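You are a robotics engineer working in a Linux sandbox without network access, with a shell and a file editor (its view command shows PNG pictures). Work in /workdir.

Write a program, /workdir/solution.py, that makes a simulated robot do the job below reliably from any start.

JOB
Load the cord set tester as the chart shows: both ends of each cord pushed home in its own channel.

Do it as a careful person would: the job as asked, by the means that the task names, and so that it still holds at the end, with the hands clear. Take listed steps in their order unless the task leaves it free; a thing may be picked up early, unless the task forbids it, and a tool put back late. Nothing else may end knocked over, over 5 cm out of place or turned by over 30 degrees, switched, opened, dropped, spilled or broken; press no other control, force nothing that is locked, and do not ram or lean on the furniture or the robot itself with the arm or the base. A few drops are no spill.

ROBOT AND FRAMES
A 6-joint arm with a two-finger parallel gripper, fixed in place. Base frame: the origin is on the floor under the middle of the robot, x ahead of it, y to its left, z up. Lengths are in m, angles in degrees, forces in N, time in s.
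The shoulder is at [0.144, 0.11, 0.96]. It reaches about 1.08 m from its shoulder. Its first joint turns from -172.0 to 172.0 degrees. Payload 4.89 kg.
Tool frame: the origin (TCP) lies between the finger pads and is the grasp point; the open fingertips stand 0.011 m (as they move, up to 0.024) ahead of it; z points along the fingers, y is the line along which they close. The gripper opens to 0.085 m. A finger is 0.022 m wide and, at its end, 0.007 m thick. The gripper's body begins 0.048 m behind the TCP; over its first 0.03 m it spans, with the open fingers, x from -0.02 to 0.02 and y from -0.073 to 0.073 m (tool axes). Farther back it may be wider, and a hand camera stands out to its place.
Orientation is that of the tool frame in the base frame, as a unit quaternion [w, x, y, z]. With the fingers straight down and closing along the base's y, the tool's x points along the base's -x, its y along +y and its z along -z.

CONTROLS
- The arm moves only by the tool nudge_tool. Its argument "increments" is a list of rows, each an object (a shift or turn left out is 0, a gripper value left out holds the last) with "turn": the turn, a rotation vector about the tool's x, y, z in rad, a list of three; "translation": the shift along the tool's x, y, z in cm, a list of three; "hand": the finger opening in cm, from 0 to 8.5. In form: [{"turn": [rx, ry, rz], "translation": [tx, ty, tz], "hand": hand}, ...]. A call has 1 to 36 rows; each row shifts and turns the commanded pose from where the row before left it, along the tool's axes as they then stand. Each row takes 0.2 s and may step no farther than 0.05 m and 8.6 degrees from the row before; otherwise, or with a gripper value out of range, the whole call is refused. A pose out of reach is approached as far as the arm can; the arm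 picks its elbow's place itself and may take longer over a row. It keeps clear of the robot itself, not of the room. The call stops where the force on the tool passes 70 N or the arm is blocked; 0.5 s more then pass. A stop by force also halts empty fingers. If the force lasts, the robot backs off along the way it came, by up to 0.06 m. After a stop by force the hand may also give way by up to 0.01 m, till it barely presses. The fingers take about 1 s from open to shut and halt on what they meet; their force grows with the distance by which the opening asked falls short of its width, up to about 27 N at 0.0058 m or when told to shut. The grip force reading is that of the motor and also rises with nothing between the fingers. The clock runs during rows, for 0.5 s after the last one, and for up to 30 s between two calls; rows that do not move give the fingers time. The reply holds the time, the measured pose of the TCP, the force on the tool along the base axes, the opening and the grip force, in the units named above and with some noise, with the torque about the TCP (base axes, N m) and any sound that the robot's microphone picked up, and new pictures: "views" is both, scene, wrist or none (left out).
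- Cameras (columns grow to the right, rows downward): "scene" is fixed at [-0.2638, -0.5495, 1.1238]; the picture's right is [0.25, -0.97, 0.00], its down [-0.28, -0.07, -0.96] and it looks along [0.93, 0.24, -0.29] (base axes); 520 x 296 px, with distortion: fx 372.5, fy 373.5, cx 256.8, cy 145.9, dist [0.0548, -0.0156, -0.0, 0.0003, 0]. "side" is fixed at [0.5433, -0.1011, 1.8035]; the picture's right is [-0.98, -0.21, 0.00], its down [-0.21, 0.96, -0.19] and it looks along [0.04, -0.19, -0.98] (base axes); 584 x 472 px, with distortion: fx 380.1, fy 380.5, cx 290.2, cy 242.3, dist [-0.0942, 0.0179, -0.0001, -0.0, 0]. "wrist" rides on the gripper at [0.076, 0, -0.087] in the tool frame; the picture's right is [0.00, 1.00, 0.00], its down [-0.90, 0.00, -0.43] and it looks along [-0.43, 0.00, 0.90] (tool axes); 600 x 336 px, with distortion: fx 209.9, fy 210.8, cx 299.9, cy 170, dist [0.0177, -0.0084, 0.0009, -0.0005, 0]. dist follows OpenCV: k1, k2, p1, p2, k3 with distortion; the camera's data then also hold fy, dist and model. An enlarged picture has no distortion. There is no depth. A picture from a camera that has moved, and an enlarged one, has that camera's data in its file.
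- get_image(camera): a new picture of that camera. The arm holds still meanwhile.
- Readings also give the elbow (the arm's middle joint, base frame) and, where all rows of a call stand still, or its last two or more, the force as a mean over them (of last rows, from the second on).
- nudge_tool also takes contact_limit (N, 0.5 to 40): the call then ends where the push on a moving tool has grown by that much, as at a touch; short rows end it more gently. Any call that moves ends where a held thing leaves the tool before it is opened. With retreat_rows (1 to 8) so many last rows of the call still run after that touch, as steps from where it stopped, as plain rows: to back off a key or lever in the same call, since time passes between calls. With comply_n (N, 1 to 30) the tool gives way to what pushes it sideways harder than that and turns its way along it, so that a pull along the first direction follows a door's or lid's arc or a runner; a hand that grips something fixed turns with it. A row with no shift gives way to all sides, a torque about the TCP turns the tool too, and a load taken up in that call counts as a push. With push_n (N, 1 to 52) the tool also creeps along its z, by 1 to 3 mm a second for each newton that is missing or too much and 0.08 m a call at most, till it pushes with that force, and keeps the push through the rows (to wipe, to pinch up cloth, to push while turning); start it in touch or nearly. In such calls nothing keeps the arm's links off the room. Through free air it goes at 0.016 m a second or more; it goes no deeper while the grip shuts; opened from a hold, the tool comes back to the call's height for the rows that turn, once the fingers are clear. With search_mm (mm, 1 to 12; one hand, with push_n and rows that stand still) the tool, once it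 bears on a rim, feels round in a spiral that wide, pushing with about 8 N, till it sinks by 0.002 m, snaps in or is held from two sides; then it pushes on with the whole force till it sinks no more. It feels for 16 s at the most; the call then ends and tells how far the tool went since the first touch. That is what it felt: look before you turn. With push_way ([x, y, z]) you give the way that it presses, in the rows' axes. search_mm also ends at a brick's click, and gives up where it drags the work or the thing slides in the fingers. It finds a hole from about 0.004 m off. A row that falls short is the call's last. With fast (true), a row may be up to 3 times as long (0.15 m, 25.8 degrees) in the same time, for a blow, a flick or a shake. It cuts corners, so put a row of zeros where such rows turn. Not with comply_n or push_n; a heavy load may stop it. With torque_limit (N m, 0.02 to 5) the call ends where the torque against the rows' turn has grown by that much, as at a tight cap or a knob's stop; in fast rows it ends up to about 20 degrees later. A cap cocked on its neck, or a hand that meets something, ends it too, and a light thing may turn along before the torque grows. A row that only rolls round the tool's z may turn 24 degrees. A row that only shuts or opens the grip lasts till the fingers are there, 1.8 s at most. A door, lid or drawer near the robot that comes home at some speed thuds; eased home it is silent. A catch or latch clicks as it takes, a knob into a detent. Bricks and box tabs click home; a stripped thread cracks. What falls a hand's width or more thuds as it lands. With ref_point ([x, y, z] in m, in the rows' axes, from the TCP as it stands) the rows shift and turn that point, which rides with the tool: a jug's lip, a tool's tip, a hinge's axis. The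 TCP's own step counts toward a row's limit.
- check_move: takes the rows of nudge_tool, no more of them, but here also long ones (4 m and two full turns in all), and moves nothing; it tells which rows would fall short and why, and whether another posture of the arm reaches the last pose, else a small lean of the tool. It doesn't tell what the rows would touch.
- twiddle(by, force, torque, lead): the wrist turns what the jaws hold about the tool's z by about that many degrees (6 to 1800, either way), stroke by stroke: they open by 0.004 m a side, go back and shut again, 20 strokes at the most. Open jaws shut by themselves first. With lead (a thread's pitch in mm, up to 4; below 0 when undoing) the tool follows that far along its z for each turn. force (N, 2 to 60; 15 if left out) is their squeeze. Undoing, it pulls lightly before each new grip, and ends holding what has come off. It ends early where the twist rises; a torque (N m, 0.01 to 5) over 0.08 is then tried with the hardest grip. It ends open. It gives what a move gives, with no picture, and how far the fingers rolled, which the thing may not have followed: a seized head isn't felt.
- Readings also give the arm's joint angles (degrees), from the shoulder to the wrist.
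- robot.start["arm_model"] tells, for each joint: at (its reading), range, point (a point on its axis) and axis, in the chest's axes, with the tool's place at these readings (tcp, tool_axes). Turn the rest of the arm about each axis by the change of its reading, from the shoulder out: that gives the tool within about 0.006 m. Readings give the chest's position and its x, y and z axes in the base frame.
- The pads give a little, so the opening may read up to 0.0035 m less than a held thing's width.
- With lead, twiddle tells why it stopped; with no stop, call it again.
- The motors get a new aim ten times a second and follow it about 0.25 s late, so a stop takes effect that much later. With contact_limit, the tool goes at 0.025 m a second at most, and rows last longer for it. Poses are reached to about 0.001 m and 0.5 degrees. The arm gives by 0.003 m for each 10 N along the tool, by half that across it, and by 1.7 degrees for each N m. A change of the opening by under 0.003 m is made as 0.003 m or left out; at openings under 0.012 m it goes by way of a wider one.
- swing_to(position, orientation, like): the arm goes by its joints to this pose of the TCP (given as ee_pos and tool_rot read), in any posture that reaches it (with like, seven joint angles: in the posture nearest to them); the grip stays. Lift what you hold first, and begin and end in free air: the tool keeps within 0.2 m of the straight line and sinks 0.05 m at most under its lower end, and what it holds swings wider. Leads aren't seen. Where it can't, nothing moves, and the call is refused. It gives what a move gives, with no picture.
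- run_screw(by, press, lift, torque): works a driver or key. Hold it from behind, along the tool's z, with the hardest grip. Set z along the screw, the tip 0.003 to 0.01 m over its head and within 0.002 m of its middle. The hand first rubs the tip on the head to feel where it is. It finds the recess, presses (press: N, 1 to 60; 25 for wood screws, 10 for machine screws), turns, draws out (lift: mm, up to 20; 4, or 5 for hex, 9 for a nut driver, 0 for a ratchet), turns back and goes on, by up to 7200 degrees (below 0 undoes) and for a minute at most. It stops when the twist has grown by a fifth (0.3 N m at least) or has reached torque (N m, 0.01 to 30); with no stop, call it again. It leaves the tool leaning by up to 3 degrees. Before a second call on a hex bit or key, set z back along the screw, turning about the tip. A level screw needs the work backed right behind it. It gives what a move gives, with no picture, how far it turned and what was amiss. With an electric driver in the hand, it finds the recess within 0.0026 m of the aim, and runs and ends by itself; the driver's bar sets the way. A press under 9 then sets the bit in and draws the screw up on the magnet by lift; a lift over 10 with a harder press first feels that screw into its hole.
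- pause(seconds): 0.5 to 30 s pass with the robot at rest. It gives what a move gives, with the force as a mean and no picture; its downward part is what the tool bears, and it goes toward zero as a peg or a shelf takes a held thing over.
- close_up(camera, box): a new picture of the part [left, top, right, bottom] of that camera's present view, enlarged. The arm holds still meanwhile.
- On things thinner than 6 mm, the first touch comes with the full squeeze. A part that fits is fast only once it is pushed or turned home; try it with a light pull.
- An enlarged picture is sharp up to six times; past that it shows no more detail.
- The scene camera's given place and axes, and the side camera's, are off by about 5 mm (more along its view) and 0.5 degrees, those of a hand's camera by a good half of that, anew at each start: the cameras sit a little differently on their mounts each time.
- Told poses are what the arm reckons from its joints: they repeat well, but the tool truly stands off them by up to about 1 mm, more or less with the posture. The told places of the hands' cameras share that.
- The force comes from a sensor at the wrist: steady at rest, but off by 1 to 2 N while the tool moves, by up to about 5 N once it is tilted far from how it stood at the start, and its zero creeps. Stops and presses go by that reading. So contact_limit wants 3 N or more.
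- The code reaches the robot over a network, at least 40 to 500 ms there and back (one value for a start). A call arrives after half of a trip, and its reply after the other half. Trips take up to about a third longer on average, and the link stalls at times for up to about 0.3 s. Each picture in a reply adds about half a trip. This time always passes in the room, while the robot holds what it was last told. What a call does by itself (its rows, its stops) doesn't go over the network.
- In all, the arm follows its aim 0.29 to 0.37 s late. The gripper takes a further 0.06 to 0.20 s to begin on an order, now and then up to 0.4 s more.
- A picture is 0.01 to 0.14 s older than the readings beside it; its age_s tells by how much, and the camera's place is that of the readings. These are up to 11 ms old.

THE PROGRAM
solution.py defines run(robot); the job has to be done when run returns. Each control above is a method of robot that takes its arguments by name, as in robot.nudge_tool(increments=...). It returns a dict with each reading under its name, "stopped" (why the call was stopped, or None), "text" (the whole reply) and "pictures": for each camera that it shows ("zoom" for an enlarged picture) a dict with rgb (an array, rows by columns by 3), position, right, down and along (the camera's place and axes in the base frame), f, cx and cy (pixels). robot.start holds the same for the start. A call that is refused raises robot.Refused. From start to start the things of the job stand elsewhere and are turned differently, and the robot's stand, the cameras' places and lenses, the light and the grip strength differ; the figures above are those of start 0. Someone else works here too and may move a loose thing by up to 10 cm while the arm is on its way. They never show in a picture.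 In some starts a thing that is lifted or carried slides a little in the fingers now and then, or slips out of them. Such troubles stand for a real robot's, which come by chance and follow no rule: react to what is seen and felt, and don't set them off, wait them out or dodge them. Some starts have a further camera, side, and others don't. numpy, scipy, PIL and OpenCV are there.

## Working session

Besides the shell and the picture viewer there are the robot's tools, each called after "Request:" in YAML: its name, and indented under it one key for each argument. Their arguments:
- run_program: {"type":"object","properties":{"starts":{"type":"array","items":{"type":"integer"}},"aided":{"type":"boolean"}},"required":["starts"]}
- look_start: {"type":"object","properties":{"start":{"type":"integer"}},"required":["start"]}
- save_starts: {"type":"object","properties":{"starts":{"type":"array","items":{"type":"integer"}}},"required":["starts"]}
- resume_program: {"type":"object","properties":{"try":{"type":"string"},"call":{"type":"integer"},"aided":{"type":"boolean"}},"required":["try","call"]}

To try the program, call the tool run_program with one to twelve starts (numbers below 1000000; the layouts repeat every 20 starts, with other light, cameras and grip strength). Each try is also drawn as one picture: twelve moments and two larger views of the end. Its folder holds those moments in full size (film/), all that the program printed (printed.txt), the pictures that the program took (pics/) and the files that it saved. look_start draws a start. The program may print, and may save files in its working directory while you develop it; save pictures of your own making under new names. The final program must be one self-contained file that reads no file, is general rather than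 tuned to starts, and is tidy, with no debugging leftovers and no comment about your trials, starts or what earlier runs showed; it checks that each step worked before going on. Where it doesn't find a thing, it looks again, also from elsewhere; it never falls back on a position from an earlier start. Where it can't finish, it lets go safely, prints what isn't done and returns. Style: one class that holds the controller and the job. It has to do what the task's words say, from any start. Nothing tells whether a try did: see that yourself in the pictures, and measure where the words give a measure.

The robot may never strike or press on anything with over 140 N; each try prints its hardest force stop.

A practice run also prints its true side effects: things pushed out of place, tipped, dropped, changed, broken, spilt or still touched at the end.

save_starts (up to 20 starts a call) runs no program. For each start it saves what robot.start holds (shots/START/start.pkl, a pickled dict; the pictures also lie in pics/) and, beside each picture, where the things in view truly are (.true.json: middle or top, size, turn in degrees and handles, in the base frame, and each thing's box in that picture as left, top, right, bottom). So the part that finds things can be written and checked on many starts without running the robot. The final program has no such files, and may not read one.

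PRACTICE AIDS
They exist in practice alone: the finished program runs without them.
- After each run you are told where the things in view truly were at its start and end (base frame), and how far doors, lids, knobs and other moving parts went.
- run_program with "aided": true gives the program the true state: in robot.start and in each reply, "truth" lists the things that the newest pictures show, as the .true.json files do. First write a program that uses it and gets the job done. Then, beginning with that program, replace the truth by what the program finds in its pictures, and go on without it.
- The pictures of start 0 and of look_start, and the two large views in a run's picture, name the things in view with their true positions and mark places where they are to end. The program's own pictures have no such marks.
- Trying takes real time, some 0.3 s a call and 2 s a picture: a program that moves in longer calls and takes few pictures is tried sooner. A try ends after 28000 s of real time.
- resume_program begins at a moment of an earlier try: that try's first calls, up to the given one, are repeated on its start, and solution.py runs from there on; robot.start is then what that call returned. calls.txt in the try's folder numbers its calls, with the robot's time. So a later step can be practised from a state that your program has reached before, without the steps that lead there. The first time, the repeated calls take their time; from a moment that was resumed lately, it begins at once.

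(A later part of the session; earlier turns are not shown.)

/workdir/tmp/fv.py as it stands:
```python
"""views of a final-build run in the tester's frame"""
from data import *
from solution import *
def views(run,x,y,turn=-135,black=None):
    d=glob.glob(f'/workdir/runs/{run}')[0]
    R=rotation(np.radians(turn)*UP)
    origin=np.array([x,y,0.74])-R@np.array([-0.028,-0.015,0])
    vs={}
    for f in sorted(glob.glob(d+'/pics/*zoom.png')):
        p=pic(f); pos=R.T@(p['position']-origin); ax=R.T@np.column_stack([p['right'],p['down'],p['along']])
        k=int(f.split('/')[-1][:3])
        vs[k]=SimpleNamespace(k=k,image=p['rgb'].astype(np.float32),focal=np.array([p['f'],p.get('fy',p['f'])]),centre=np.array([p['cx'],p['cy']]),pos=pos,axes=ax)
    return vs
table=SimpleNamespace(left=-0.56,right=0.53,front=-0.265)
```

```bash
cd /workdir && sed -n 900,1280p solution.py
```

```text
    # ---- carrying a cord by the middle of its loop

    def lower_onto(self, pos, angles, opening, parting=False):
        """Bring the open fingers down round something; False, with the hand raised, if they can't get there.

        Parting fingers come down nearly shut and open just over the thing, which keeps higher cords out of them.
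        """
        if not clears_tester(pos, angles[0]):
            return False
        self.travel(np.array([*pos[:2], TESTER_TOP + 0.025]), angles, 0.004 if parting else opening)
        if parting:
            self.go(pos + 0.021 * UP, step=0.007, contact_limit=5)
            self.set_hand(opening)
        if self.go(pos, step=0.007, contact_limit=8) or self.aim_pos[2] < pos[2] + 0.002:
            return True
        self.rise()
        return False

    def rise(self):
        self.go(np.array([*self.aim_pos[:2], max(self.aim_pos[2] + 0.05, TRAVEL_HEIGHT)]), step=0.025)

    def take_loop(self, cord, others):
        """Grip a cord near its middle. Gives the heading that puts the plug on the left, or None."""
        leeway, clearance = (0.055, 0.036) if self.fumbles[cord.colour] else (0.03, 0.028)
        point, along = loop_hold(cord, others, leeway, clearance)
        arm = self.arm_posture(point, (0, 0, 0))[1]
        heading, final = arm + wrap(heading_of(-along) - arm), np.pi / 2
        if abs(heading - arm) > np.radians(140):
            heading, final = arm + wrap(heading_of(along) - arm), -np.pi / 2
        angles = np.array([heading, 0, 0])
        self.travel(np.array([*point[:2], TRAVEL_HEIGHT]), angles, LOOP_OPENING)
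        point = cord_nearby(self.look_close(point, 170, CLEAR_ROWS - 10), cord.colour, point, along)
        if point is None:
            return None
        sag = 0.012 if point[1] < self.table.front - 0.025 else 0.0
        if not self.lower_onto(np.array([*point[:2], LOOP_GRIP_HEIGHT - sag]), angles, LOOP_OPENING):
            return None
        if 0.0015 < self.set_hand(0) < 0.0068:
            return final
        self.let_go(LOOP_OPENING)
        return None

    def let_go(self, opening):
        self.set_hand(opening)
        self.rise()

    def set_down(self):
        """Lower whatever the hand still holds to the table."""
        if self.lanes and self.reply["grasp_force"] > 10 and self.reply["opening"] > 0.0015:
            self.go(np.array([self.aim_pos[0], -0.2, 0.045]), [self.angles[0], 0, 0], step=0.01, contact_limit=20)

    def carry(self, cord, place, others):
        """Hang a cord from its middle and lay it down at `place` with its ends toward the tester."""
        final = self.take_loop(cord, others)
        if final is None:
            return False
        start, angles = self.aim_pos.copy(), self.angles
        foot = np.mean([end.middle + 0.02 * direction(end.heading) for end in cord.ends.values()], 0)
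        top = np.array([foot[0], min(foot[1], -TOUCH_DOWN), start[2] + HANG - 0.02])
        lift = [(pos, angles) for pos in swing_path(start, top, 14)]
        high = (np.array([*top[:2], CARRY_HEIGHT]), angles)
        over = (np.array([place, -0.13, CARRY_HEIGHT]), np.array([final, 0, 0]))
        touch = np.array([place, -TOUCH_DOWN, HANG + 0.006])
        down = [(pos, over[1]) for pos in swing_path(np.array([place, -TOUCH_DOWN - 0.205, 0.028]), touch, 14)[-2::-1]]
        down.append((np.array([place, -TOUCH_DOWN - 0.205, 0.028]), over[1]))
        care = {"contact_limit": 12} if start[1] > -LOOP_REACH else {}
        held = (self.follow(lift + self.line(lift[-1], high, 0.025) + self.line(high, over, 0.03, eased=True), **care)
                and self.follow(self.line(over, (touch, over[1]), 0.02, eased=True))
                and self.follow(down))
        if not held:
            self.set_down()
        self.let_go(LOOP_OPENING)
        return held

    def stretch_out(self, colour, place):
        """Lift a muddled cord by an end that lies near `place`, and lay it out flat along the tester."""
        seen = self.look_down(place[0], -place[1], 0.19, 5)
        ends = find_ends(seen, mask_of(seen, colour), END_SIZE).values()
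        for opening, end in itertools.product((0.044, 0.032, 0.075), sorted(ends, key=lambda end: end.middle[1])):
            angles = np.array([wrap(2 * end.heading) / 2, 0, 0])
            together = [other.middle for other in ends if np.linalg.norm(other.middle - end.middle) < opening - 0.025]
            if self.lower_onto(np.array([*np.mean(together, 0)[:2], 0.028]), angles, opening):
                if 0.012 < self.set_hand(0) < 0.052:
                    break
                self.let_go(opening)
        else:
            return
        to_left = sum((other.middle - end.middle) @ direction(end.heading + np.pi / 2) for other in ends)
        way = np.copysign(1, to_left) * RIGHT  # the cord's own bend then bows it away from the tester
        reversed_by = end.heading - angles[0]
        level = np.array([wrap(heading_of(way) - reversed_by), 0, 0])
        raised = level + [0, np.radians(40) * np.cos(reversed_by), 0]
        if 0.027 < self.reply["opening"] < 0.041:  # both ends are held on edge, and so is the loop: tip it over
            level[2] = -np.copysign(np.radians(55), level[0])
        touches = [np.array([x, -0.195, LONG_HANG]) - 0.15 * way for x in np.arange(-0.15, 0.2, 0.02)]
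        touch = min(touches, key=lambda pos: (not self.reaches(pos + 0.06 * UP, raised),
                                              abs((pos + 0.15 * way - place)[0])))
        release = touch + 0.32 * way + (0.047 - LONG_HANG) * UP
        stops = [(self.aim_pos, angles), self.within_reach(self.aim_pos + 0.27 * UP, [angles[0], *raised[1:]]),
                 self.within_reach(touch + 0.06 * UP, raised), self.within_reach(touch, raised)]
        lift = [pose for pair in zip(stops, stops[1:]) for pose in self.line(*pair, 0.025, eased=True)]
        down = zip([*swing_path(release, touch, 20)[-2::-1], release], np.linspace(raised, level, 20))
        if not (self.follow(lift, contact_limit=12) and self.follow(list(down))):
            self.set_down()
        self.set_hand(opening)
        self.go(self.aim_pos - 0.04 * self.aim_axes[:, 2], step=0.015)
        self.rise()

    def unwind(self, end, place, heading):
        """Lift an end over the cord that its own is wound round, and set it down at `place`."""
        if not self.take_end(end.kind, end.middle, end.heading):
            return
        start, shift = self.aim_pos.copy(), (place - end.middle) * [1, 1, 0]
        if self.go(start + 0.04 * UP, step=0.01, contact_limit=8):
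            self.go(start + shift + 0.04 * UP, [heading, END_LEAN, 0], step=0.01, contact_limit=8)
        self.go(np.array([*self.aim_pos[:2], start[2] + 0.003]), step=0.007, contact_limit=5)
        self.let_go(END_SIZE[end.kind][0] + 0.008)

    # ---- plugging in

    def home(self, colour, kind):
        """Where the middle of an end's body is once it is pushed home."""
        return np.array([self.lanes[colour] + SOCKET_OFFSET[kind], -END_SIZE[kind][1] / 2, SOCKET_HEIGHT])

    def filled_lanes(self, *but):
        """The lanes in which some cord, other than those named, is plugged in."""
        return [lane for colour, lane in self.lanes.items() if self.seated[colour] and colour not in but]

    def find_in_lane(self, colour):
        """The next end to plug in, if the cord's loose ends lie fairly in front of their sockets; else None."""
        seen = self.look_down(self.lanes[colour], 0.115, 0.17, 9)
        mask = mask_of(seen, colour)
        for kind in self.seated[colour]:
            shadow = end_shadow(seen, kind, self.home(colour, kind), 0, seen.grid[0, 0], mask.shape)
            mask[cv2.dilate(shadow, disk(3)) > 0] = 0
        kinds = [kind for kind in END_SIZE if kind not in self.seated[colour]]
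        ends = list(map(find_ends(seen, mask, kinds).get, kinds))
        for end in ends:
            if not end or abs(end.heading) > END_ASKEW or abs(end.middle - self.home(colour, end.kind))[0] > 0.08:
                return None
            if any(abs(end.middle[0] - lane) < 0.055 for lane in self.filled_lanes(colour)):
                return None
        return ends[0] if len(ends) == 1 or ends[0].middle[0] < ends[1].middle[0] - 0.02 else None

    def held_end(self):
        """Where the middle of the held end's body is, by the arm's reckoning."""
        pos, axes = self.tool_pose()
        return pos + axes @ self.grip

    def holding_at(self, middle):
        """The tool pose that has the held end level and square to the tester, with its middle at that place."""
        angles = np.array([0, self.level_lean, 0])
        return middle - tool_axes(*angles) @ self.grip, angles

    def take_end(self, kind, middle, heading):
        """Grip an end by the sides of its body."""
        above = END_GRIP_HEIGHT - END_SIZE[kind][2] / 2
        pos = middle + above * UP - (0.001 + above * np.tan(END_LEAN)) * direction(heading)
        if not self.lower_onto(pos, np.array([heading, END_LEAN, 0]), END_OPENING, parting=True):
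            return False
        if abs(self.set_hand(0) - END_SIZE[kind][0]) > 0.0022:
            self.let_go(END_OPENING)
            return False
        pos, axes = self.tool_pose()
        self.grip, self.level_lean = axes.T @ (middle - pos) * [1, 0, 1], END_LEAN
        return True

    def gauge_grip(self, colour, end):
        """See how the end just gripped sits in the fingers; False, with it let go, if it isn't alone there."""
        view = self.look_close(end.middle, 190)
        fit = fit_lying_end(view, end.kind, self.held_end(), end.heading)
        if fit is None or crossed_by_cord(view, colour, end.kind, fit[0], end.heading):
            self.let_go(END_OPENING)
            return False
        pos, axes = self.tool_pose()
        self.grip, self.level_lean = axes.T @ (fit[0] - pos), END_LEAN - fit[1]
        return True

    def bring_to_socket(self, colour, kind):
        ready = self.holding_at(self.home(colour, kind) - STAND_OFF * AHEAD)
        lifted = (np.array([*self.aim_pos[:2], ready[0][2]]), self.angles)
        square = (np.array([ready[0][0], min(ready[0][1], lifted[0][1] + 0.02), ready[0][2]]), ready[1])
        return self.follow(self.line((self.aim_pos, self.angles), lifted, 0.011) + self.line(lifted, square, 0.015)
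                           + self.line(square, ready, 0.015), contact_limit=13)

    def take_aim(self, colour, kind):
        """Where to push the held end to, from one picture of it and its socket. None if it has slipped."""
        home, held = self.home(colour, kind), self.held_end()
        view = self.look_close(held + 0.008 * AHEAD, 190)
        slip, socket = end_shift(view, kind, held, 45), socket_shift(view, self.lanes[colour], kind)
        if slip is None or np.linalg.norm(slip) > 0.0015:
            return None
        return home if socket is None else home + (socket - slip) * RIGHT

    def ease_off(self):
        """Stop pushing: command the pose that the tool has."""
        self.aim_pos, self.aim_axes = self.tool_pose()
        self.follow([(self.aim_pos, self.angles)])

    def push_home(self, colour, kind):
        """Ease the held end's pins into their socket and push it home. True once it is there."""
        for aside, up in ((0, 0), (0, 0.0013), (0, -0.0013), (0.0012, 0), (-0.0012, 0)):
            aim = self.take_aim(colour, kind)
            if aim is None or not self.go(*self.holding_at(aim + [aside, -0.019, up]), step=0.005, contact_limit=13):
                return False
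            entered = self.go(*self.holding_at(aim + [aside, -0.0105, up]), step=0.002, contact_limit=13, pressing=True)
            if entered and self.held_end()[1] > aim[1] - 0.0127:
                self.go(*self.holding_at(aim + [aside / 2, 0.007, up / 2]), step=0.002, contact_limit=28, pressing=True)
                snapped = "snap" in str(self.reply.get("heard"))
                all_the_way = self.held_end()[1] > aim[1] - 0.002
                self.ease_off()
                return snapped or all_the_way and self.seat_gap(colour, kind) < 0
            self.ease_off()
            self.go(*self.holding_at(aim - STAND_OFF * AHEAD), step=0.006)
        return False

    def put_back(self, colour, kind):
        """Draw the held end away from its socket and set it down on the table."""
        away = self.home(colour, kind) - 0.06 * AHEAD
        if self.reply["opening"] > 0.012 and self.go(*self.holding_at(away), step=0.005, contact_limit=36):
            self.go(*self.holding_at(np.array([*away[:2], END_SIZE[kind][2] / 2 + 0.002])), step=0.007, contact_limit=6)
        self.let_go(END_OPENING)

    def seat_gap(self, colour, kind):
        """How far an end stands out of its socket; infinite if it isn't seen there."""
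        home = self.home(colour, kind)
        shift = end_shift(self.look_close(home, 170), kind, home, 45)
        return np.inf if shift is None or abs(shift[0]) > 0.003 or shift[1] > 0.0025 else -shift[1]

    def inspect(self, colour, kind):
        """Look at a socket from above, and if need be from in front, and note whether its end is home.

        Gives how far the end stands out.
        """
        gap = np.inf
        for back, lean in ((0.035, 0), (0.07, 20)):
            if gap > SEATED_GAP:
                self.travel_near(self.home(colour, kind) + [0, -back, 0.09], np.radians([0, lean, 0]), WIDE_OPEN)
                gap = min(gap, self.seat_gap(colour, kind))
        self.seated[colour] = self.seated[colour] - {kind} if gap > SEATED_GAP else self.seated[colour] | {kind}
        return gap

    def plug_end(self, colour, end):
        """Take an end, push it home and see that it stays there; else put it back. False if it couldn't be taken."""
        if not (self.take_end(end.kind, end.middle, end.heading) and self.gauge_grip(colour, end)):
            return False
        if self.bring_to_socket(colour, end.kind) and self.push_home(colour, end.kind):
            self.set_hand(END_OPENING)
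            if self.seat_gap(colour, end.kind) < SEATED_GAP:
                self.seated[colour].add(end.kind)
            else:
                self.inspect(colour, end.kind)
            self.rise()
        else:
            self.put_back(colour, end.kind)
        return True

    def plug_in(self, colour):
        """Push both ends of a cord that lies in its lane home; if that fails, leave it loose to be laid anew."""
        misses = 0
        for _ in range(8):
            end = self.find_in_lane(colour)
            if end is None:
                break
            misses = 0 if self.plug_end(colour, end) else misses + 1
            if len(self.seated[colour]) == len(END_SIZE):
                return
            if misses == 2:
                break
        self.unplug(colour)

    def unplug(self, colour):
        """Draw out whichever ends of a cord are in their sockets, be it only part way."""
        for kind in END_SIZE:
            gap = self.inspect(colour, kind)
            if gap < np.inf and self.take_end(kind, self.home(colour, kind) - max(gap, 0) * AHEAD, 0):
                self.put_back(colour, kind)
                self.inspect(colour, kind)

    # ---- the job

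    def undone(self):
        return [f"{colour} {kind}" for colour in COLOURS for kind in END_SIZE if kind not in self.seated[colour]]

    def advance(self):
        """Take the job one step on: finish a cord that is half plugged in, or else move a loose one."""
        begun = [colour for colour in COLOURS if len(self.seated[colour]) == 1]
        if begun:
            self.plug_in(begun[0])
            return
        cords, places = self.survey([colour for colour in COLOURS if not self.seated[colour]])
        if not places:
            raise RuntimeError("no loose cord is to be seen on the table")
        muddled = [colour for colour in places if colour not in cords or self.fumbles[colour] > 1]
        wound = [(cord.colour, move) for cord, other in itertools.permutations(cords.values(), 2)
                 if self.unwinds[cord.colour] < 2 and (move := unwinding(cord, other))]
        if wound:
            self.unwinds[wound[0][0]] += 1
            self.unwind(*wound[0][1])
        elif muddled and not (self.stretched and cords):
            self.stretched = min(muddled, key=lambda colour: colour == self.stretched)
            self.fumbles[self.stretched] = 0
            self.stretch_out(self.stretched, places[self.stretched])
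        else:
            self.stretched = None
            self.move_cord(*self.next_move(cords), cords)

    def move_cord(self, colour, place, cords):
        """Carry a cord to a place, and plug it in if that is its lane; one that is laid anew goes a little aside."""
        in_lane = place == self.lanes[colour]
        aside = (0, -0.018, 0.018)[self.lays[colour] % 3] if in_lane else 0
        if not self.carry(cords[colour], place + aside, [cord for cord in cords.values() if cord.colour != colour]):
            self.fumbles[colour] += 1
            return
        self.fumbles[colour] = 0
        self.parked.add(colour)
        if in_lane:
            self.parked.clear()
            self.lays[colour] += 1
            self.plug_in(colour)

    def all_home(self):
        """Look at every socket once more, and push back any end that has come part way out."""
        for colour, kind in itertools.product(self.lanes, END_SIZE):
            home, gap = self.home(colour, kind), self.inspect(colour, kind)
            if SEATED_GAP < gap < np.inf and self.take_end(kind, home - gap * AHEAD, 0):
                self.go(*self.holding_at(home + 0.007 * AHEAD), step=0.002, contact_limit=28, pressing=True)
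                self.ease_off()
                self.let_go(END_OPENING)
                self.inspect(colour, kind)
        return not self.undone()

    def work(self):
        """Go on till every end has been seen home in one last round. False if it doesn't come to that."""
        if not self.lanes:
            self.find_tester()
            self.table = table_edges(self.look_along_table())
            self.lanes = self.consult_chart()
        for _ in range(40):
            if not self.undone() and self.all_home():
                return True
            self.advance()
        return False

    def stand_clear(self):
        """Set down whatever the hand holds, let go and raise the hand, giving way to any cord that it is caught on."""
        self.adopt_pose()
        self.set_down()
        self.set_hand(END_OPENING)
        pulls = []
        while not self.go(*self.within_reach([*self.aim_pos[:2], CARRY_HEIGHT], self.angles * RIGHT), contact_limit=8):
            pulls.append(direction(heading_of(self.reply["force"]) - self.turn))
            if len(pulls) > 5:
                return
            self.go(np.array([*(self.aim_pos + 0.08 * pulls[0])[:2], TRAVEL_HEIGHT]), contact_limit=20)

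    def load(self):
        """Do the job. After any trouble, let go and take it up again, a few times; then tell what isn't done."""
        done = False
        for _ in range(5):
            try:
                done = self.work()
                break
            except Exception as trouble:
                print(f"Interrupted: {trouble}")
            finally:
                self.stand_clear()
        if done:
            print("All cords are plugged in.")
        else:
            print("Not done: " + (", ".join(self.undone()) or "the last check of the sockets"))


def run(robot):
    CordLoader(robot).load()
```

Request:
run_program:
  starts: [900,902,904,905,907,909,911,912,913,914,916,919]

```text
start 900: the program ran to its end; ended at 705 s after 333 calls; force stops 0; side effects: none; picture: runs/042_start900/film.png
truly, at the start (base frame, m): white cord middle [0.51, -0.268, 0.744]; white plug middle [0.612, -0.317, 0.749], turned -124.0 degrees; white connector middle [0.572, -0.362, 0.748], turned -132.0 degrees; orange cord middle [0.454, -0.36, 0.744]; orange plug middle [0.533, -0.44, 0.749], turned -149.0 degrees; orange connector middle [0.481, -0.469, 0.748], turned -157.0 degrees; black cord middle [0.647, -0.02, 0.742]; black plug middle [0.755, -0.054, 0.749], turned -115.0 degrees; black connector middle [0.722, -0.105, 0.748], turned -123.0 degrees; red cord middle [0.303, -0.486, 0.744]; red plug middle [0.409, -0.524, 0.749], turned -116.0 degrees; red connector middle [0.374, -0.573, 0.748], turned -124.0 degrees; yellow cord middle [0.663, -0.182, 0.744]; yellow plug middle [0.745, -0.261, 0.749], turned -150.0 degrees; yellow connector middle [0.693, -0.291, 0.748], turned -158.0 degrees
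truly, at the end (base frame, m): white cord middle [0.786, -0.128, 0.761]; white plug middle [0.877, -0.187, 0.78], turned -135.0 degrees; white connector middle [0.837, -0.226, 0.78], turned -135.0 degrees; orange cord middle [0.691, -0.223, 0.76]; orange plug middle [0.788, -0.275, 0.78], turned -135.0 degrees; orange connector middle [0.749, -0.314, 0.78], turned -135.0 degrees; black cord middle [0.61, -0.304, 0.762]; black plug middle [0.7, -0.363, 0.78], turned -135.0 degrees; black connector middle [0.66, -0.403, 0.78], turned -135.0 degrees; red cord middle [0.522, -0.392, 0.76]; red plug middle [0.612, -0.452, 0.78], turned -135.0 degrees; red connector middle [0.572, -0.491, 0.78], turned -135.0 degrees; yellow cord middle [0.423, -0.49, 0.761]; yellow plug middle [0.523, -0.54, 0.78], turned -135.0 degrees; yellow connector middle [0.483, -0.579, 0.78], turned -135.0 degrees
All cords are plugged in.

start 902: the program ran to its end; ended at 627 s after 334 calls; force stops 0; side effects: none; picture: runs/042_start902/film.png
truly, at the start (base frame, m): white cord middle [0.644, -0.323, 0.744]; white plug middle [0.726, -0.4, 0.749], turned -142.0 degrees; white connector middle [0.675, -0.431, 0.748], turned -150.0 degrees; orange cord middle [0.536, -0.426, 0.744]; orange plug middle [0.64, -0.47, 0.749], turned -127.0 degrees; orange connector middle [0.602, -0.517, 0.748], turned -135.0 degrees; black cord middle [0.714, -0.08, 0.742]; black plug middle [0.813, -0.135, 0.749], turned -126.0 degrees; black connector middle [0.77, -0.177, 0.748], turned -134.0 degrees; red cord middle [0.409, -0.548, 0.744]; red plug middle [0.515, -0.585, 0.749], turned -116.0 degrees; red connector middle [0.48, -0.634, 0.748], turned -124.0 degrees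; yellow cord middle [0.711, -0.213, 0.744]; yellow plug middle [0.813, -0.263, 0.749], turned -132.0 degrees; yellow connector middle [0.773, -0.308, 0.748], turned -140.0 degrees
truly, at the end (base frame, m): white cord middle [0.856, -0.198, 0.761]; white plug middle [0.948, -0.257, 0.78], turned -135.0 degrees; white connector middle [0.908, -0.296, 0.78], turned -135.0 degrees; orange cord middle [0.761, -0.293, 0.761]; orange plug middle [0.859, -0.346, 0.78], turned -135.0 degrees; orange connector middle [0.819, -0.385, 0.78], turned -135.0 degrees; black cord middle [0.68, -0.375, 0.76]; black plug middle [0.771, -0.434, 0.78], turned -135.0 degrees; black connector middle [0.731, -0.473, 0.78], turned -135.0 degrees; red cord middle [0.593, -0.462, 0.764]; red plug middle [0.682, -0.522, 0.78], turned -135.0 degrees; red connector middle [0.642, -0.562, 0.78], turned -135.0 degrees; yellow cord middle [0.494, -0.56, 0.761]; yellow plug middle [0.594, -0.611, 0.78], turned -135.0 degrees; yellow connector middle [0.554, -0.65, 0.78], turned -135.0 degrees
All cords are plugged in.

start 904: the program ran to its end; ended at 635 s after 333 calls; force stops 0; side effects: none; picture: runs/042_start904/film.png
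truly, at the start (base frame, m): white cord middle [0.549, -0.204, 0.744]; white plug middle [0.613, -0.297, 0.749], turned -154.0 degrees; white connector middle [0.556, -0.316, 0.748], turned -162.0 degrees; orange cord middle [0.384, -0.32, 0.744]; orange plug middle [0.448, -0.414, 0.749], turned -160.0 degrees; orange connector middle [0.391, -0.433, 0.748], turned -168.0 degrees; black cord middle [0.676, -0.01, 0.744]; black plug middle [0.745, -0.099, 0.749], turned -150.0 degrees; black connector middle [0.69, -0.121, 0.748], turned -157.0 degrees; red cord middle [0.328, -0.425, 0.744]; red plug middle [0.382, -0.523, 0.749], turned -157.0 degrees; red connector middle [0.324, -0.537, 0.748], turned -165.0 degrees; yellow cord middle [0.628, -0.14, 0.744]; yellow plug middle [0.706, -0.222, 0.749], turned -153.0 degrees; yellow connector middle [0.653, -0.25, 0.748], turned -161.0 degrees
truly, at the end (base frame, m): white cord middle [0.715, -0.128, 0.761]; white plug middle [0.806, -0.187, 0.78], turned -135.0 degrees; white connector middle [0.766, -0.226, 0.78], turned -135.0 degrees; orange cord middle [0.62, -0.222, 0.761]; orange plug middle [0.718, -0.275, 0.78], turned -135.0 degrees; orange connector middle [0.678, -0.314, 0.78], turned -135.0 degrees; black cord middle [0.539, -0.304, 0.76]; black plug middle [0.629, -0.363, 0.78], turned -135.0 degrees; black connector middle [0.589, -0.403, 0.78], turned -135.0 degrees; red cord middle [0.451, -0.391, 0.761]; red plug middle [0.541, -0.452, 0.78], turned -135.0 degrees; red connector middle [0.501, -0.491, 0.78], turned -135.0 degrees; yellow cord middle [0.353, -0.49, 0.76]; yellow plug middle [0.453, -0.54, 0.78], turned -135.0 degrees; yellow connector middle [0.413, -0.58, 0.78], turned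 -135.0 degrees
All cords are plugged in.

start 905: the program ran to its end; ended at 853 s after 420 calls; force stops 0; side effects: none; picture: runs/042_start905/film.png
truly, at the start (base frame, m): white cord middle [0.537, -0.268, 0.744]; white plug middle [0.626, -0.336, 0.749], turned -136.0 degrees; white connector middle [0.578, -0.372, 0.748], turned -144.0 degrees; orange cord middle [0.411, -0.429, 0.744]; orange plug middle [0.495, -0.459, 0.749], turned -97.0 degrees; orange connector middle [0.487, -0.519, 0.748], turned -105.0 degrees; black cord middle [0.797, -0.047, 0.744]; black plug middle [0.878, -0.126, 0.749], turned -142.0 degrees; black connector middle [0.826, -0.156, 0.748], turned -150.0 degrees; red cord middle [0.32, -0.379, 0.743]; red plug middle [0.37, -0.481, 0.749], turned -160.0 degrees; red connector middle [0.31, -0.491, 0.748], turned -168.0 degrees; yellow cord middle [0.705, -0.136, 0.744]; yellow plug middle [0.757, -0.236, 0.749], turned -169.0 degrees; yellow connector middle [0.698, -0.248, 0.748], turned -177.0 degrees
truly, at the end (base frame, m): white cord middle [0.75, -0.163, 0.76]; white plug middle [0.841, -0.222, 0.78], turned -135.0 degrees; white connector middle [0.802, -0.261, 0.78], turned -135.0 degrees; orange cord middle [0.697, -0.236, 0.77]; orange plug middle [0.753, -0.31, 0.78], turned -135.0 degrees; orange connector middle [0.713, -0.35, 0.78], turned -135.0 degrees; black cord middle [0.574, -0.339, 0.76]; black plug middle [0.665, -0.399, 0.78], turned -135.0 degrees; black connector middle [0.625, -0.438, 0.78], turned -135.0 degrees; red cord middle [0.487, -0.427, 0.761]; red plug middle [0.576, -0.487, 0.78], turned -135.0 degrees; red connector middle [0.536, -0.526, 0.78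], turned -135.0 degrees; yellow cord middle [0.388, -0.525, 0.761]; yellow plug middle [0.488, -0.575, 0.78], turned -135.0 degrees; yellow connector middle [0.448, -0.615, 0.78], turned -135.0 degrees
All cords are plugged in.

start 907: the program ran to its end; ended at 664 s after 333 calls; force stops 0; side effects: none; picture: runs/042_start907/film.png
truly, at the start (base frame, m): white cord middle [0.532, -0.261, 0.745]; white plug middle [0.632, -0.315, 0.749], turned -127.0 degrees; white connector middle [0.59, -0.359, 0.748], turned -134.0 degrees; orange cord middle [0.39, -0.361, 0.744]; orange plug middle [0.496, -0.401, 0.749], turned -125.0 degrees; orange connector middle [0.461, -0.45, 0.748], turned -133.0 degrees; black cord middle [0.715, -0.117, 0.744]; black plug middle [0.813, -0.173, 0.749], turned -127.0 degrees; black connector middle [0.769, -0.215, 0.748], turned -135.0 degrees; red cord middle [0.327, -0.501, 0.744]; red plug middle [0.439, -0.516, 0.749], turned -104.0 degrees; red connector middle [0.415, -0.571, 0.748], turned -112.0 degrees; yellow cord middle [0.609, -0.24, 0.744]; yellow plug middle [0.722, -0.241, 0.749], turned -107.0 degrees; yellow connector middle [0.706, -0.299, 0.748], turned -115.0 degrees
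truly, at the end (base frame, m): white cord middle [0.751, -0.163, 0.761]; white plug middle [0.841, -0.222, 0.78], turned -135.0 degrees; white connector middle [0.802, -0.261, 0.78], turned -135.0 degrees; orange cord middle [0.655, -0.258, 0.761]; orange plug middle [0.753, -0.31, 0.78], turned -135.0 degrees; orange connector middle [0.713, -0.35, 0.78], turned -135.0 degrees; black cord middle [0.574, -0.339, 0.76]; black plug middle [0.665, -0.399, 0.78], turned -135.0 degrees; black connector middle [0.625, -0.438, 0.78], turned -135.0 degrees; red cord middle [0.487, -0.427, 0.76]; red plug middle [0.576, -0.487, 0.78], turned -135.0 degrees; red connector middle [0.536, -0.527, 0.78], turned -135.0 degrees; yellow cord middle [0.388, -0.525, 0.761]; yellow plug middle [0.488, -0.576, 0.78], turned -135.0 degrees; yellow connector middle [0.448, -0.615, 0.78], turned -135.0 degrees
All cords are plugged in.

start 909: the program ran to its end; ended at 740 s after 374 calls; force stops 0; side effects: none; picture: runs/042_start909/film.png
truly, at the start (base frame, m): white cord middle [0.369, -0.348, 0.745]; white plug middle [0.457, -0.415, 0.749], turned -134.0 degrees; white connector middle [0.411, -0.454, 0.748], turned -144.0 degrees; orange cord middle [0.276, -0.453, 0.744]; orange plug middle [0.357, -0.532, 0.749], turned -148.0 degrees; orange connector middle [0.305, -0.562, 0.748], turned -156.0 degrees; black cord middle [0.544, -0.106, 0.744]; black plug middle [0.637, -0.171, 0.749], turned -132.0 degrees; black connector middle [0.59, -0.209, 0.748], turned -140.0 degrees; red cord middle [0.159, -0.547, 0.744]; red plug middle [0.255, -0.605, 0.749], turned -128.0 degrees; red connector middle [0.211, -0.646, 0.748], turned -136.0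 degrees; yellow cord middle [0.425, -0.272, 0.746]; yellow plug middle [0.54, -0.303, 0.749], turned -122.0 degrees; yellow connector middle [0.499, -0.346, 0.748], turned -125.0 degrees
truly, at the end (base frame, m): white cord middle [0.609, -0.233, 0.761]; white plug middle [0.7, -0.293, 0.78], turned -135.0 degrees; white connector middle [0.66, -0.332, 0.78], turned -135.0 degrees; orange cord middle [0.514, -0.328, 0.761]; orange plug middle [0.612, -0.381, 0.78], turned -135.0 degrees; orange connector middle [0.572, -0.42, 0.78], turned -135.0 degrees; black cord middle [0.434, -0.409, 0.761]; black plug middle [0.523, -0.469, 0.78], turned -135.0 degrees; black connector middle [0.483, -0.509, 0.78], turned -135.0 degrees; red cord middle [0.345, -0.498, 0.762]; red plug middle [0.435, -0.558, 0.78], turned -135.0 degrees; red connector middle [0.395, -0.597, 0.78], turned -135.0 degrees; yellow cord middle [0.245, -0.598, 0.764]; yellow plug middle [0.347, -0.646, 0.78], turned -135.0 degrees; yellow connector middle [0.307, -0.686, 0.78], turned -135.0 degrees
All cords are plugged in.

start 911: the program ran to its end; ended at 667 s after 348 calls; force stops 0; side effects: none; picture: runs/042_start911/film.png
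truly, at the start (base frame, m): white cord middle [0.472, -0.227, 0.744]; white plug middle [0.584, -0.255, 0.749], turned -112.0 degrees; white connector middle [0.548, -0.307, 0.749], turned -121.0 degrees; orange cord middle [0.444, -0.281, 0.745]; orange plug middle [0.527, -0.356, 0.749], turned -146.0 degrees; orange connector middle [0.48, -0.391, 0.748], turned -155.0 degrees; black cord middle [0.74, 0.051, 0.744]; black plug middle [0.804, -0.042, 0.749], turned -153.0 degrees; black connector middle [0.747, -0.062, 0.748], turned -161.0 degrees; red cord middle [0.313, -0.37, 0.744]; red plug middle [0.386, -0.456, 0.749], turned -146.0 degrees; red connector middle [0.331, -0.481, 0.748], turned -154.0 degrees; yellow cord middle [0.571, -0.101, 0.744]; yellow plug middle [0.678, -0.136, 0.749], turned -125.0 degrees; yellow connector middle [0.645, -0.186, 0.748], turned -133.0 degrees; sample pack middle [0.099, -0.834, 0.749], turned -55.0 degrees
truly, at the end (base frame, m): white cord middle [0.75, -0.093, 0.761]; white plug middle [0.841, -0.151, 0.78], turned -135.0 degrees; white connector middle [0.802, -0.19, 0.78], turned -135.0 degrees; orange cord middle [0.654, -0.188, 0.761]; orange plug middle [0.753, -0.24, 0.78], turned -135.0 degrees; orange connector middle [0.713, -0.279, 0.78], turned -135.0 degrees; black cord middle [0.575, -0.268, 0.761]; black plug middle [0.665, -0.328, 0.78], turned -135.0 degrees; black connector middle [0.625, -0.367, 0.78], turned -135.0 degrees; red cord middle [0.487, -0.356, 0.76]; red plug middle [0.576, -0.416, 0.78], turned -135.0 degrees; red connector middle [0.537, -0.456, 0.78], turned -135.0 degrees; yellow cord middle [0.388, -0.454, 0.761]; yellow plug middle [0.488, -0.505, 0.78], turned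 -135.0 degrees; yellow connector middle [0.448, -0.544, 0.78], turned -135.0 degrees
All cords are plugged in.

start 912: the program ran to its end; ended at 686 s after 350 calls; force stops 0; side effects: none; picture: runs/042_start912/film.png
truly, at the start (base frame, m): white cord middle [0.424, -0.406, 0.744]; white plug middle [0.535, -0.388, 0.749], turned -89.0 degrees; white connector middle [0.528, -0.447, 0.748], turned -97.0 degrees; orange cord middle [0.386, -0.462, 0.746]; orange plug middle [0.494, -0.497, 0.749], turned -123.0 degrees; orange connector middle [0.461, -0.547, 0.748], turned -130.0 degrees; black cord middle [0.681, -0.159, 0.744]; black plug middle [0.784, -0.205, 0.749], turned -122.0 degrees; black connector middle [0.746, -0.251, 0.749], turned -129.0 degrees; red cord middle [0.32, -0.528, 0.744]; red plug middle [0.424, -0.576, 0.749], turned -121.0 degrees; red connector middle [0.376, -0.627, 0.748], turned -135.0 degrees; yellow cord middle [0.651, -0.201, 0.745]; yellow plug middle [0.703, -0.303, 0.749], turned -169.0 degrees; yellow connector middle [0.644, -0.313, 0.748], turned -176.0 degrees
truly, at the end (base frame, m): white cord middle [0.715, -0.199, 0.761]; white plug middle [0.806, -0.257, 0.78], turned -135.0 degrees; white connector middle [0.766, -0.296, 0.78], turned -135.0 degrees; orange cord middle [0.62, -0.293, 0.761]; orange plug middle [0.718, -0.346, 0.78], turned -135.0 degrees; orange connector middle [0.678, -0.385, 0.78], turned -135.0 degrees; black cord middle [0.539, -0.375, 0.761]; black plug middle [0.629, -0.434, 0.78], turned -135.0 degrees; black connector middle [0.589, -0.473, 0.78], turned -135.0 degrees; red cord middle [0.452, -0.462, 0.76]; red plug middle [0.541, -0.522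, 0.78], turned -135.0 degrees; red connector middle [0.501, -0.562, 0.78], turned -135.0 degrees; yellow cord middle [0.352, -0.561, 0.761]; yellow plug middle [0.453, -0.611, 0.78], turned -135.0 degrees; yellow connector middle [0.413, -0.65, 0.78], turned -135.0 degrees
All cords are plugged in.

start 913: the program ran to its end; ended at 760 s after 349 calls; force stops 0; side effects: none; picture: runs/042_start913/film.png
truly, at the start (base frame, m): white cord middle [0.415, -0.432, 0.744]; white plug middle [0.524, -0.461, 0.749], turned -113.0 degrees; white connector middle [0.493, -0.512, 0.748], turned -121.0 degrees; orange cord middle [0.29, -0.496, 0.745]; orange plug middle [0.397, -0.527, 0.749], turned -119.0 degrees; orange connector middle [0.369, -0.58, 0.748], turned -133.0 degrees; black cord middle [0.558, -0.175, 0.745]; black plug middle [0.666, -0.21, 0.749], turned -112.0 degrees; black connector middle [0.632, -0.26, 0.748], turned -126.0 degrees; red cord middle [0.239, -0.511, 0.745]; red plug middle [0.296, -0.61, 0.749], turned -153.0 degrees; red connector middle [0.237, -0.621, 0.748], turned -166.0 degrees; yellow cord middle [0.542, -0.255, 0.744]; yellow plug middle [0.623, -0.333, 0.749], turned -151.0 degrees; yellow connector middle [0.571, -0.365, 0.748], turned -157.0 degrees
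truly, at the end (base frame, m): white cord middle [0.644, -0.269, 0.761]; white plug middle [0.735, -0.328, 0.78], turned -135.0 degrees; white connector middle [0.695, -0.367, 0.78], turned -135.0 degrees; orange cord middle [0.549, -0.363, 0.761]; orange plug middle [0.647, -0.416, 0.78], turned -135.0 degrees; orange connector middle [0.607, -0.456, 0.78], turned -135.0 degrees; black cord middle [0.468, -0.445, 0.761]; black plug middle [0.559, -0.505, 0.78], turned -135.0 degrees; black connector middle [0.519, -0.544, 0.78], turned -135.0 degrees; red cord middle [0.381, -0.533, 0.76]; red plug middle [0.47, -0.593, 0.78], turned -135.0 degrees; red connector middle [0.43, -0.633, 0.78], turned -135.0 degrees; yellow cord middle [0.282, -0.631, 0.761]; yellow plug middle [0.382, -0.682, 0.78], turned -135.0 degrees; yellow connector middle [0.342, -0.721, 0.78], turned -135.0 degrees
All cords are plugged in.

start 914: the program ran to its end; ended at 661 s after 346 calls; force stops 0; side effects: none; picture: runs/042_start914/film.png
truly, at the start (base frame, m): white cord middle [0.647, -0.269, 0.744]; white plug middle [0.731, -0.344, 0.749], turned -142.0 degrees; white connector middle [0.68, -0.376, 0.748], turned -148.0 degrees; orange cord middle [0.513, -0.396, 0.744]; orange plug middle [0.623, -0.42, 0.749], turned -117.0 degrees; orange connector middle [0.595, -0.473, 0.748], turned -125.0 degrees; black cord middle [0.732, -0.076, 0.744]; black plug middle [0.834, -0.125, 0.749], turned -123.0 degrees; black connector middle [0.793, -0.17, 0.748], turned -131.0 degrees; red cord middle [0.365, -0.429, 0.744]; red plug middle [0.45, -0.503, 0.749], turned -138.0 degrees; red connector middle [0.399, -0.536, 0.748], turned -146.0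 degrees; yellow cord middle [0.657, -0.181, 0.745]; yellow plug middle [0.76, -0.223, 0.749], turned -128.0 degrees; yellow connector middle [0.729, -0.27, 0.748], turned -137.0 degrees
truly, at the end (base frame, m): white cord middle [0.821, -0.163, 0.763]; white plug middle [0.912, -0.222, 0.78], turned -135.0 degrees; white connector middle [0.872, -0.261, 0.78], turned -135.0 degrees; orange cord middle [0.726, -0.257, 0.761]; orange plug middle [0.824, -0.31, 0.78], turned -135.0 degrees; orange connector middle [0.784, -0.35, 0.78], turned -135.0 degrees; black cord middle [0.645, -0.339, 0.761]; black plug middle [0.735, -0.399, 0.78], turned -135.0 degrees; black connector middle [0.696, -0.438, 0.78], turned -135.0 degrees; red cord middle [0.558, -0.426, 0.759]; red plug middle [0.647, -0.487, 0.78], turned -135.0 degrees; red connector middle [0.607, -0.526, 0.779], turned -135.0 degrees; yellow cord middle [0.459, -0.525, 0.761]; yellow plug middle [0.559, -0.575, 0.78], turned -135.0 degrees; yellow connector middle [0.519, -0.615, 0.78], turned -135.0 degrees; loading chart middle [0.841, -0.662, 0.873], turned -135.0 degrees
All cords are plugged in.

start 916: the program ran to its end; ended at 647 s after 333 calls; force stops 0; side effects: none; picture: runs/042_start916/film.png
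truly, at the start (base frame, m): white cord middle [0.445, -0.311, 0.744]; white plug middle [0.529, -0.386, 0.749], turned -140.0 degrees; white connector middle [0.478, -0.418, 0.748], turned -148.0 degrees; orange cord middle [0.328, -0.393, 0.744]; orange plug middle [0.43, -0.442, 0.749], turned -130.0 degrees; orange connector middle [0.39, -0.488, 0.748], turned -138.0 degrees; black cord middle [0.672, -0.06, 0.744]; black plug middle [0.722, -0.161, 0.749], turned -161.0 degrees; black connector middle [0.663, -0.172, 0.748], turned -169.0 degrees; red cord middle [0.224, -0.529, 0.744]; red plug middle [0.337, -0.532, 0.749], turned -98.0 degrees; red connector middle [0.319, -0.589, 0.748], turned -106.0 degrees; yellow cord middle [0.547, -0.231, 0.744]; yellow plug middle [0.658, -0.252, 0.749], turned -117.0 degrees; yellow connector middle [0.631, -0.306, 0.748], turned -125.0 degrees
truly, at the end (base frame, m): white cord middle [0.68, -0.163, 0.768]; white plug middle [0.771, -0.222, 0.78], turned -135.0 degrees; white connector middle [0.731, -0.261, 0.78], turned -135.0 degrees; orange cord middle [0.584, -0.258, 0.761]; orange plug middle [0.682, -0.31, 0.78], turned -135.0 degrees; orange connector middle [0.642, -0.35, 0.78], turned -135.0 degrees; black cord middle [0.503, -0.339, 0.763]; black plug middle [0.594, -0.399, 0.78], turned -135.0 degrees; black connector middle [0.554, -0.438, 0.78], turned -135.0 degrees; red cord middle [0.416, -0.427, 0.76]; red plug middle [0.506, -0.487, 0.78], turned -135.0 degrees; red connector middle [0.466, -0.527, 0.78], turned -135.0 degrees; yellow cord middle [0.317, -0.525, 0.761]; yellow plug middle [0.417, -0.576, 0.78], turned -135.0 degrees; yellow connector middle [0.377, -0.615, 0.78], turned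 -135.0 degrees; loading chart middle [0.711, -0.667, 0.873], turned -130.0 degrees
All cords are plugged in.

start 919: the program ran to its end; ended at 657 s after 349 calls; force stops 0; side effects: none; picture: runs/042_start919/film.png
truly, at the start (base frame, m): white cord middle [0.432, -0.356, 0.744]; white plug middle [0.541, -0.387, 0.749], turned -114.0 degrees; white connector middle [0.509, -0.438, 0.748], turned -122.0 degrees; orange cord middle [0.373, -0.462, 0.744]; orange plug middle [0.474, -0.514, 0.749], turned -132.0 degrees; orange connector middle [0.433, -0.558, 0.748], turned -140.0 degrees; black cord middle [0.607, -0.202, 0.745]; black plug middle [0.721, -0.19, 0.749], turned -91.0 degrees; black connector middle [0.707, -0.249, 0.748], turned -99.0 degrees; red cord middle [0.209, -0.562, 0.744]; red plug middle [0.312, -0.608, 0.749], turned -120.0 degrees; red connector middle [0.273, -0.654, 0.748], turned -128.0 degrees; yellow cord middle [0.575, -0.24, 0.745]; yellow plug middle [0.653, -0.322, 0.749], turned -152.0 degrees; yellow connector middle [0.599, -0.35, 0.748], turned -160.0 degrees
truly, at the end (base frame, m): white cord middle [0.68, -0.234, 0.761]; white plug middle [0.771, -0.293, 0.78], turned -135.0 degrees; white connector middle [0.731, -0.332, 0.78], turned -135.0 degrees; orange cord middle [0.585, -0.328, 0.761]; orange plug middle [0.682, -0.381, 0.78], turned -135.0 degrees; orange connector middle [0.642, -0.42, 0.78], turned -135.0 degrees; black cord middle [0.505, -0.409, 0.76]; black plug middle [0.594, -0.469, 0.78], turned -135.0 degrees; black connector middle [0.554, -0.509, 0.78], turned -135.0 degrees; red cord middle [0.416, -0.498, 0.76]; red plug middle [0.506, -0.558, 0.78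], turned -135.0 degrees; red connector middle [0.466, -0.597, 0.78], turned -135.0 degrees; yellow cord middle [0.317, -0.595, 0.761]; yellow plug middle [0.417, -0.646, 0.78], turned -135.0 degrees; yellow connector middle [0.377, -0.686, 0.78], turned -135.0 degrees
All cords are plugged in.
```

```bash
cd /workdir/tmp && cat end.py && python3 end.py 042; ls ../runs/042_start905 ../runs/042_start905/film | head -40; cmp ../solution.py final_042.py && echo same
```

```text
"""end.py prefix: last film frame of each try"""
from data import *
ims=[]
for d in sorted(glob.glob(f'/workdir/runs/{sys.argv[1]}*'),key=lambda d:int(d.split('start')[1])):
    im=cv2.imread(sorted(glob.glob(d+'/film/*.png'))[-1])[...,::-1]; im=cv2.resize(im,(450,round(450*im.shape[0]/im.shape[1])))
    cv2.putText(im,d.split('start')[1],(3,20),0,0.7,(255,0,255),2); ims.append(im)
mont(ims,4)
../runs/042_start905:
calls.txt
film
film.png
pics
printed.txt
solution.py

../runs/042_start905/film:
00_0s.png
01_34s.png
02_63s.png
03_110s.png
04_160s.png
05_198s.png
06_284s.png
07_354s.png
08_493s.png
09_680s.png
10_755s.png
11_853s.png
same
```

View /workdir/tmp/show.png

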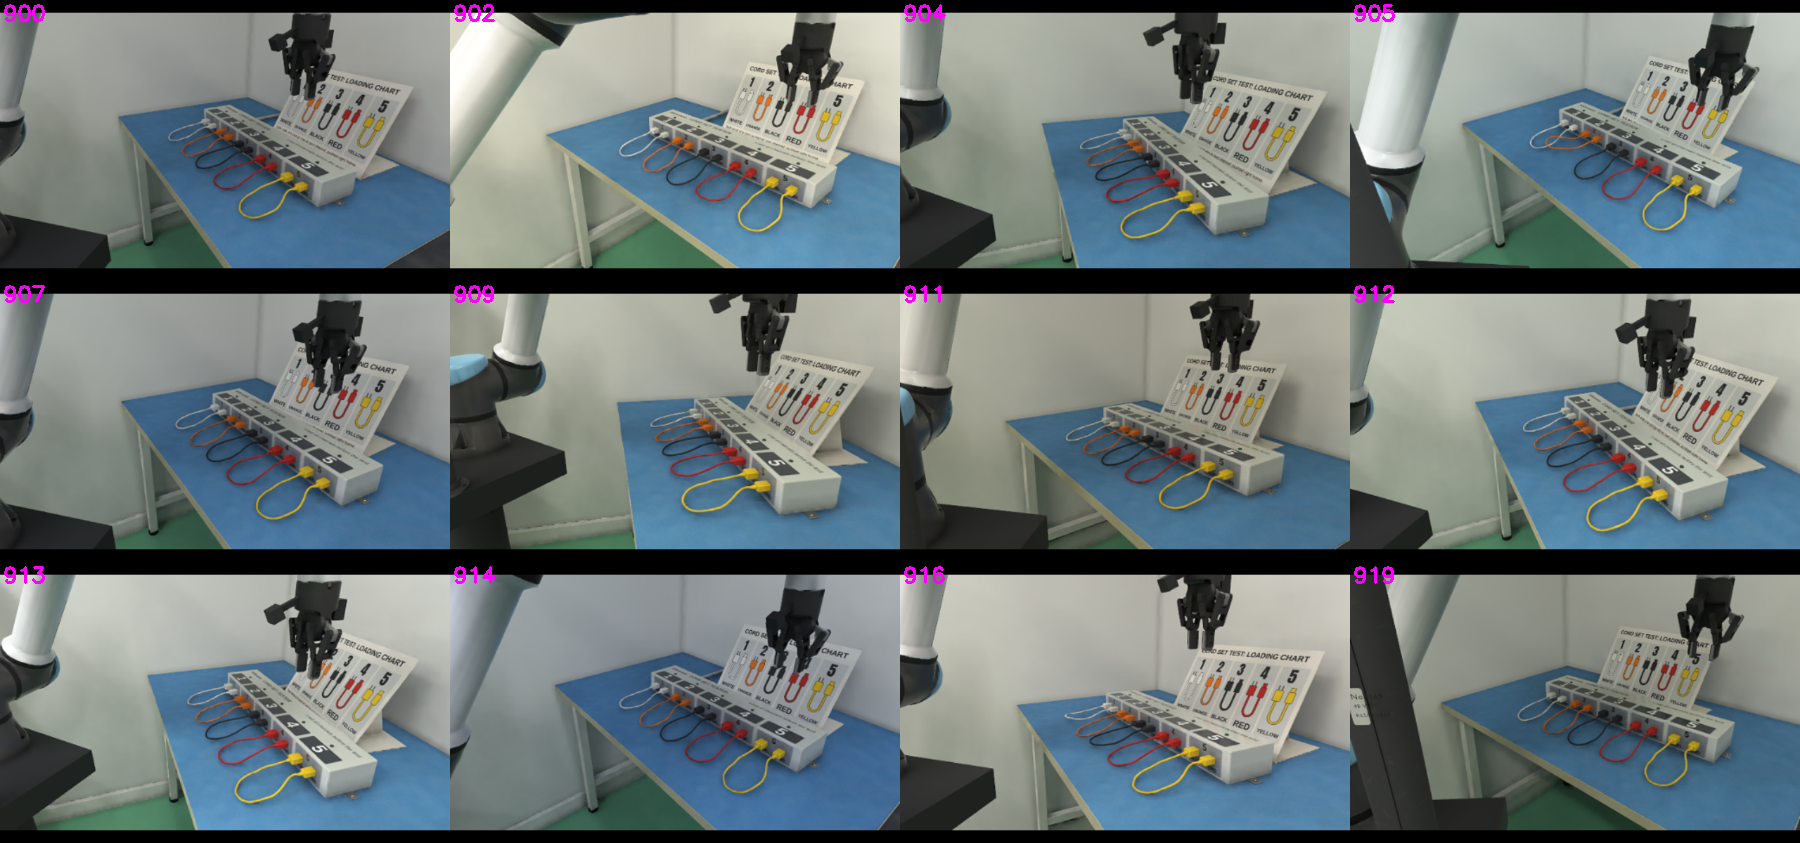

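```bash
cd /workdir/runs && sed -n 60,110p 042_start905/calls.txt | cut -c1-220; for d in 042_*; do echo $d $(wc -l < $d/calls.txt) snap=$(grep -ci snap $d/calls.txt) thud=$(grep -ci thud $d/calls.txt) slip=$(grep -ciE "slip|left the|leaves" $d/calls.txt); cat $d/printed.txt; done
```

```text
60 130.7 s nudge_tool
61 134.3 s nudge_tool
62 134.5 s close_up
63 137.4 s nudge_tool
64 140.3 s nudge_tool
65 142.0 s nudge_tool
66 143.7 s nudge_tool
67 145.1 s nudge_tool
68 145.4 s close_up
69 150.6 s nudge_tool
70 150.8 s close_up
71 152.4 s nudge_tool
72 154.3 s nudge_tool
73 156.9 s nudge_tool
74 158.0 s nudge_tool
75 159.8 s nudge_tool
76 160.0 s close_up
77 161.6 s nudge_tool
78 163.1 s nudge_tool
79 163.3 s close_up
80 165.5 s nudge_tool
81 168.4 s nudge_tool
82 170.1 s nudge_tool
83 171.7 s nudge_tool
84 173.4 s nudge_tool
85 173.6 s close_up
86 177.9 s nudge_tool
87 178.1 s close_up
88 179.6 s nudge_tool
89 181.4 s nudge_tool
90 184.0 s nudge_tool
91 185.1 s nudge_tool
92 187.4 s nudge_tool
93 187.6 s close_up
94 189.2 s nudge_tool
95 192.3 s nudge_tool
96 192.4 s close_up
97 194.9 s nudge_tool
98 195.1 s close_up
99 197.6 s nudge_tool
100 197.8 s close_up
101 206.7 s nudge_tool
102 206.8 s close_up
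103 208.5 s nudge_tool
104 212.3 s nudge_tool
105 214.2 s nudge_tool
106 223.1 s nudge_tool
107 226.3 s nudge_tool
108 229.9 s nudge_tool
109 233.6 s nudge_tool
110 235.0 s nudge_tool
042_start900 333 snap=0 thud=0 slip=0
All cords are plugged in.
042_start902 334 snap=0 thud=0 slip=0
All cords are plugged in.
042_start904 333 snap=0 thud=0 slip=0
All cords are plugged in.
042_start905 420 snap=0 thud=0 slip=0
All cords are plugged in.
042_start907 333 snap=0 thud=0 slip=0
All cords are plugged in.
042_start909 374 snap=0 thud=0 slip=0
All cords are plugged in.
042_start911 348 snap=0 thud=0 slip=0
All cords are plugged in.
042_start912 350 snap=0 thud=0 slip=0
All cords are plugged in.
042_start913 349 snap=0 thud=0 slip=0
All cords are plugged in.
042_start914 346 snap=0 thud=0 slip=0
All cords are plugged in.
042_start916 333 snap=0 thud=0 slip=0
All cords are plugged in.
042_start919 349 snap=0 thud=0 slip=0
All cords are plugged in.
```

```bash
cd /workdir/runs && cat 042_*/calls.txt | sed -E 's/[-0-9.]+/N/g' | cut -c1-160 | sort | uniq -c | sort -rn | head -30; cat ../tmp/flv.py
```

```text
   3063 N N s nudge_tool
   1127 N N s close_up
     12 N N s get_image
"""flv.py run x y first: lane views of a final-build run, rectified"""
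from fv import *
vs=views(sys.argv[1],float(sys.argv[2]),float(sys.argv[3])); ims=[]
for k,v in vs.items():
    if k>=int(sys.argv[4]) and abs(v.pos[2]-0.245)<0.012 and v.focal[0]<400:
        x=v.pos[0]; g=level_grid(np.arange(x-.15,x+.15,.001),np.arange(0.03,-.22,-.001),0.003)
        im=np.nan_to_num(sample(v.image,project(v,g))).astype(np.uint8).copy(); cv2.putText(im,str(k),(3,14),0,0.5,(255,0,255),2); ims.append(im)
print(len(ims)); mont(ims,6)
```

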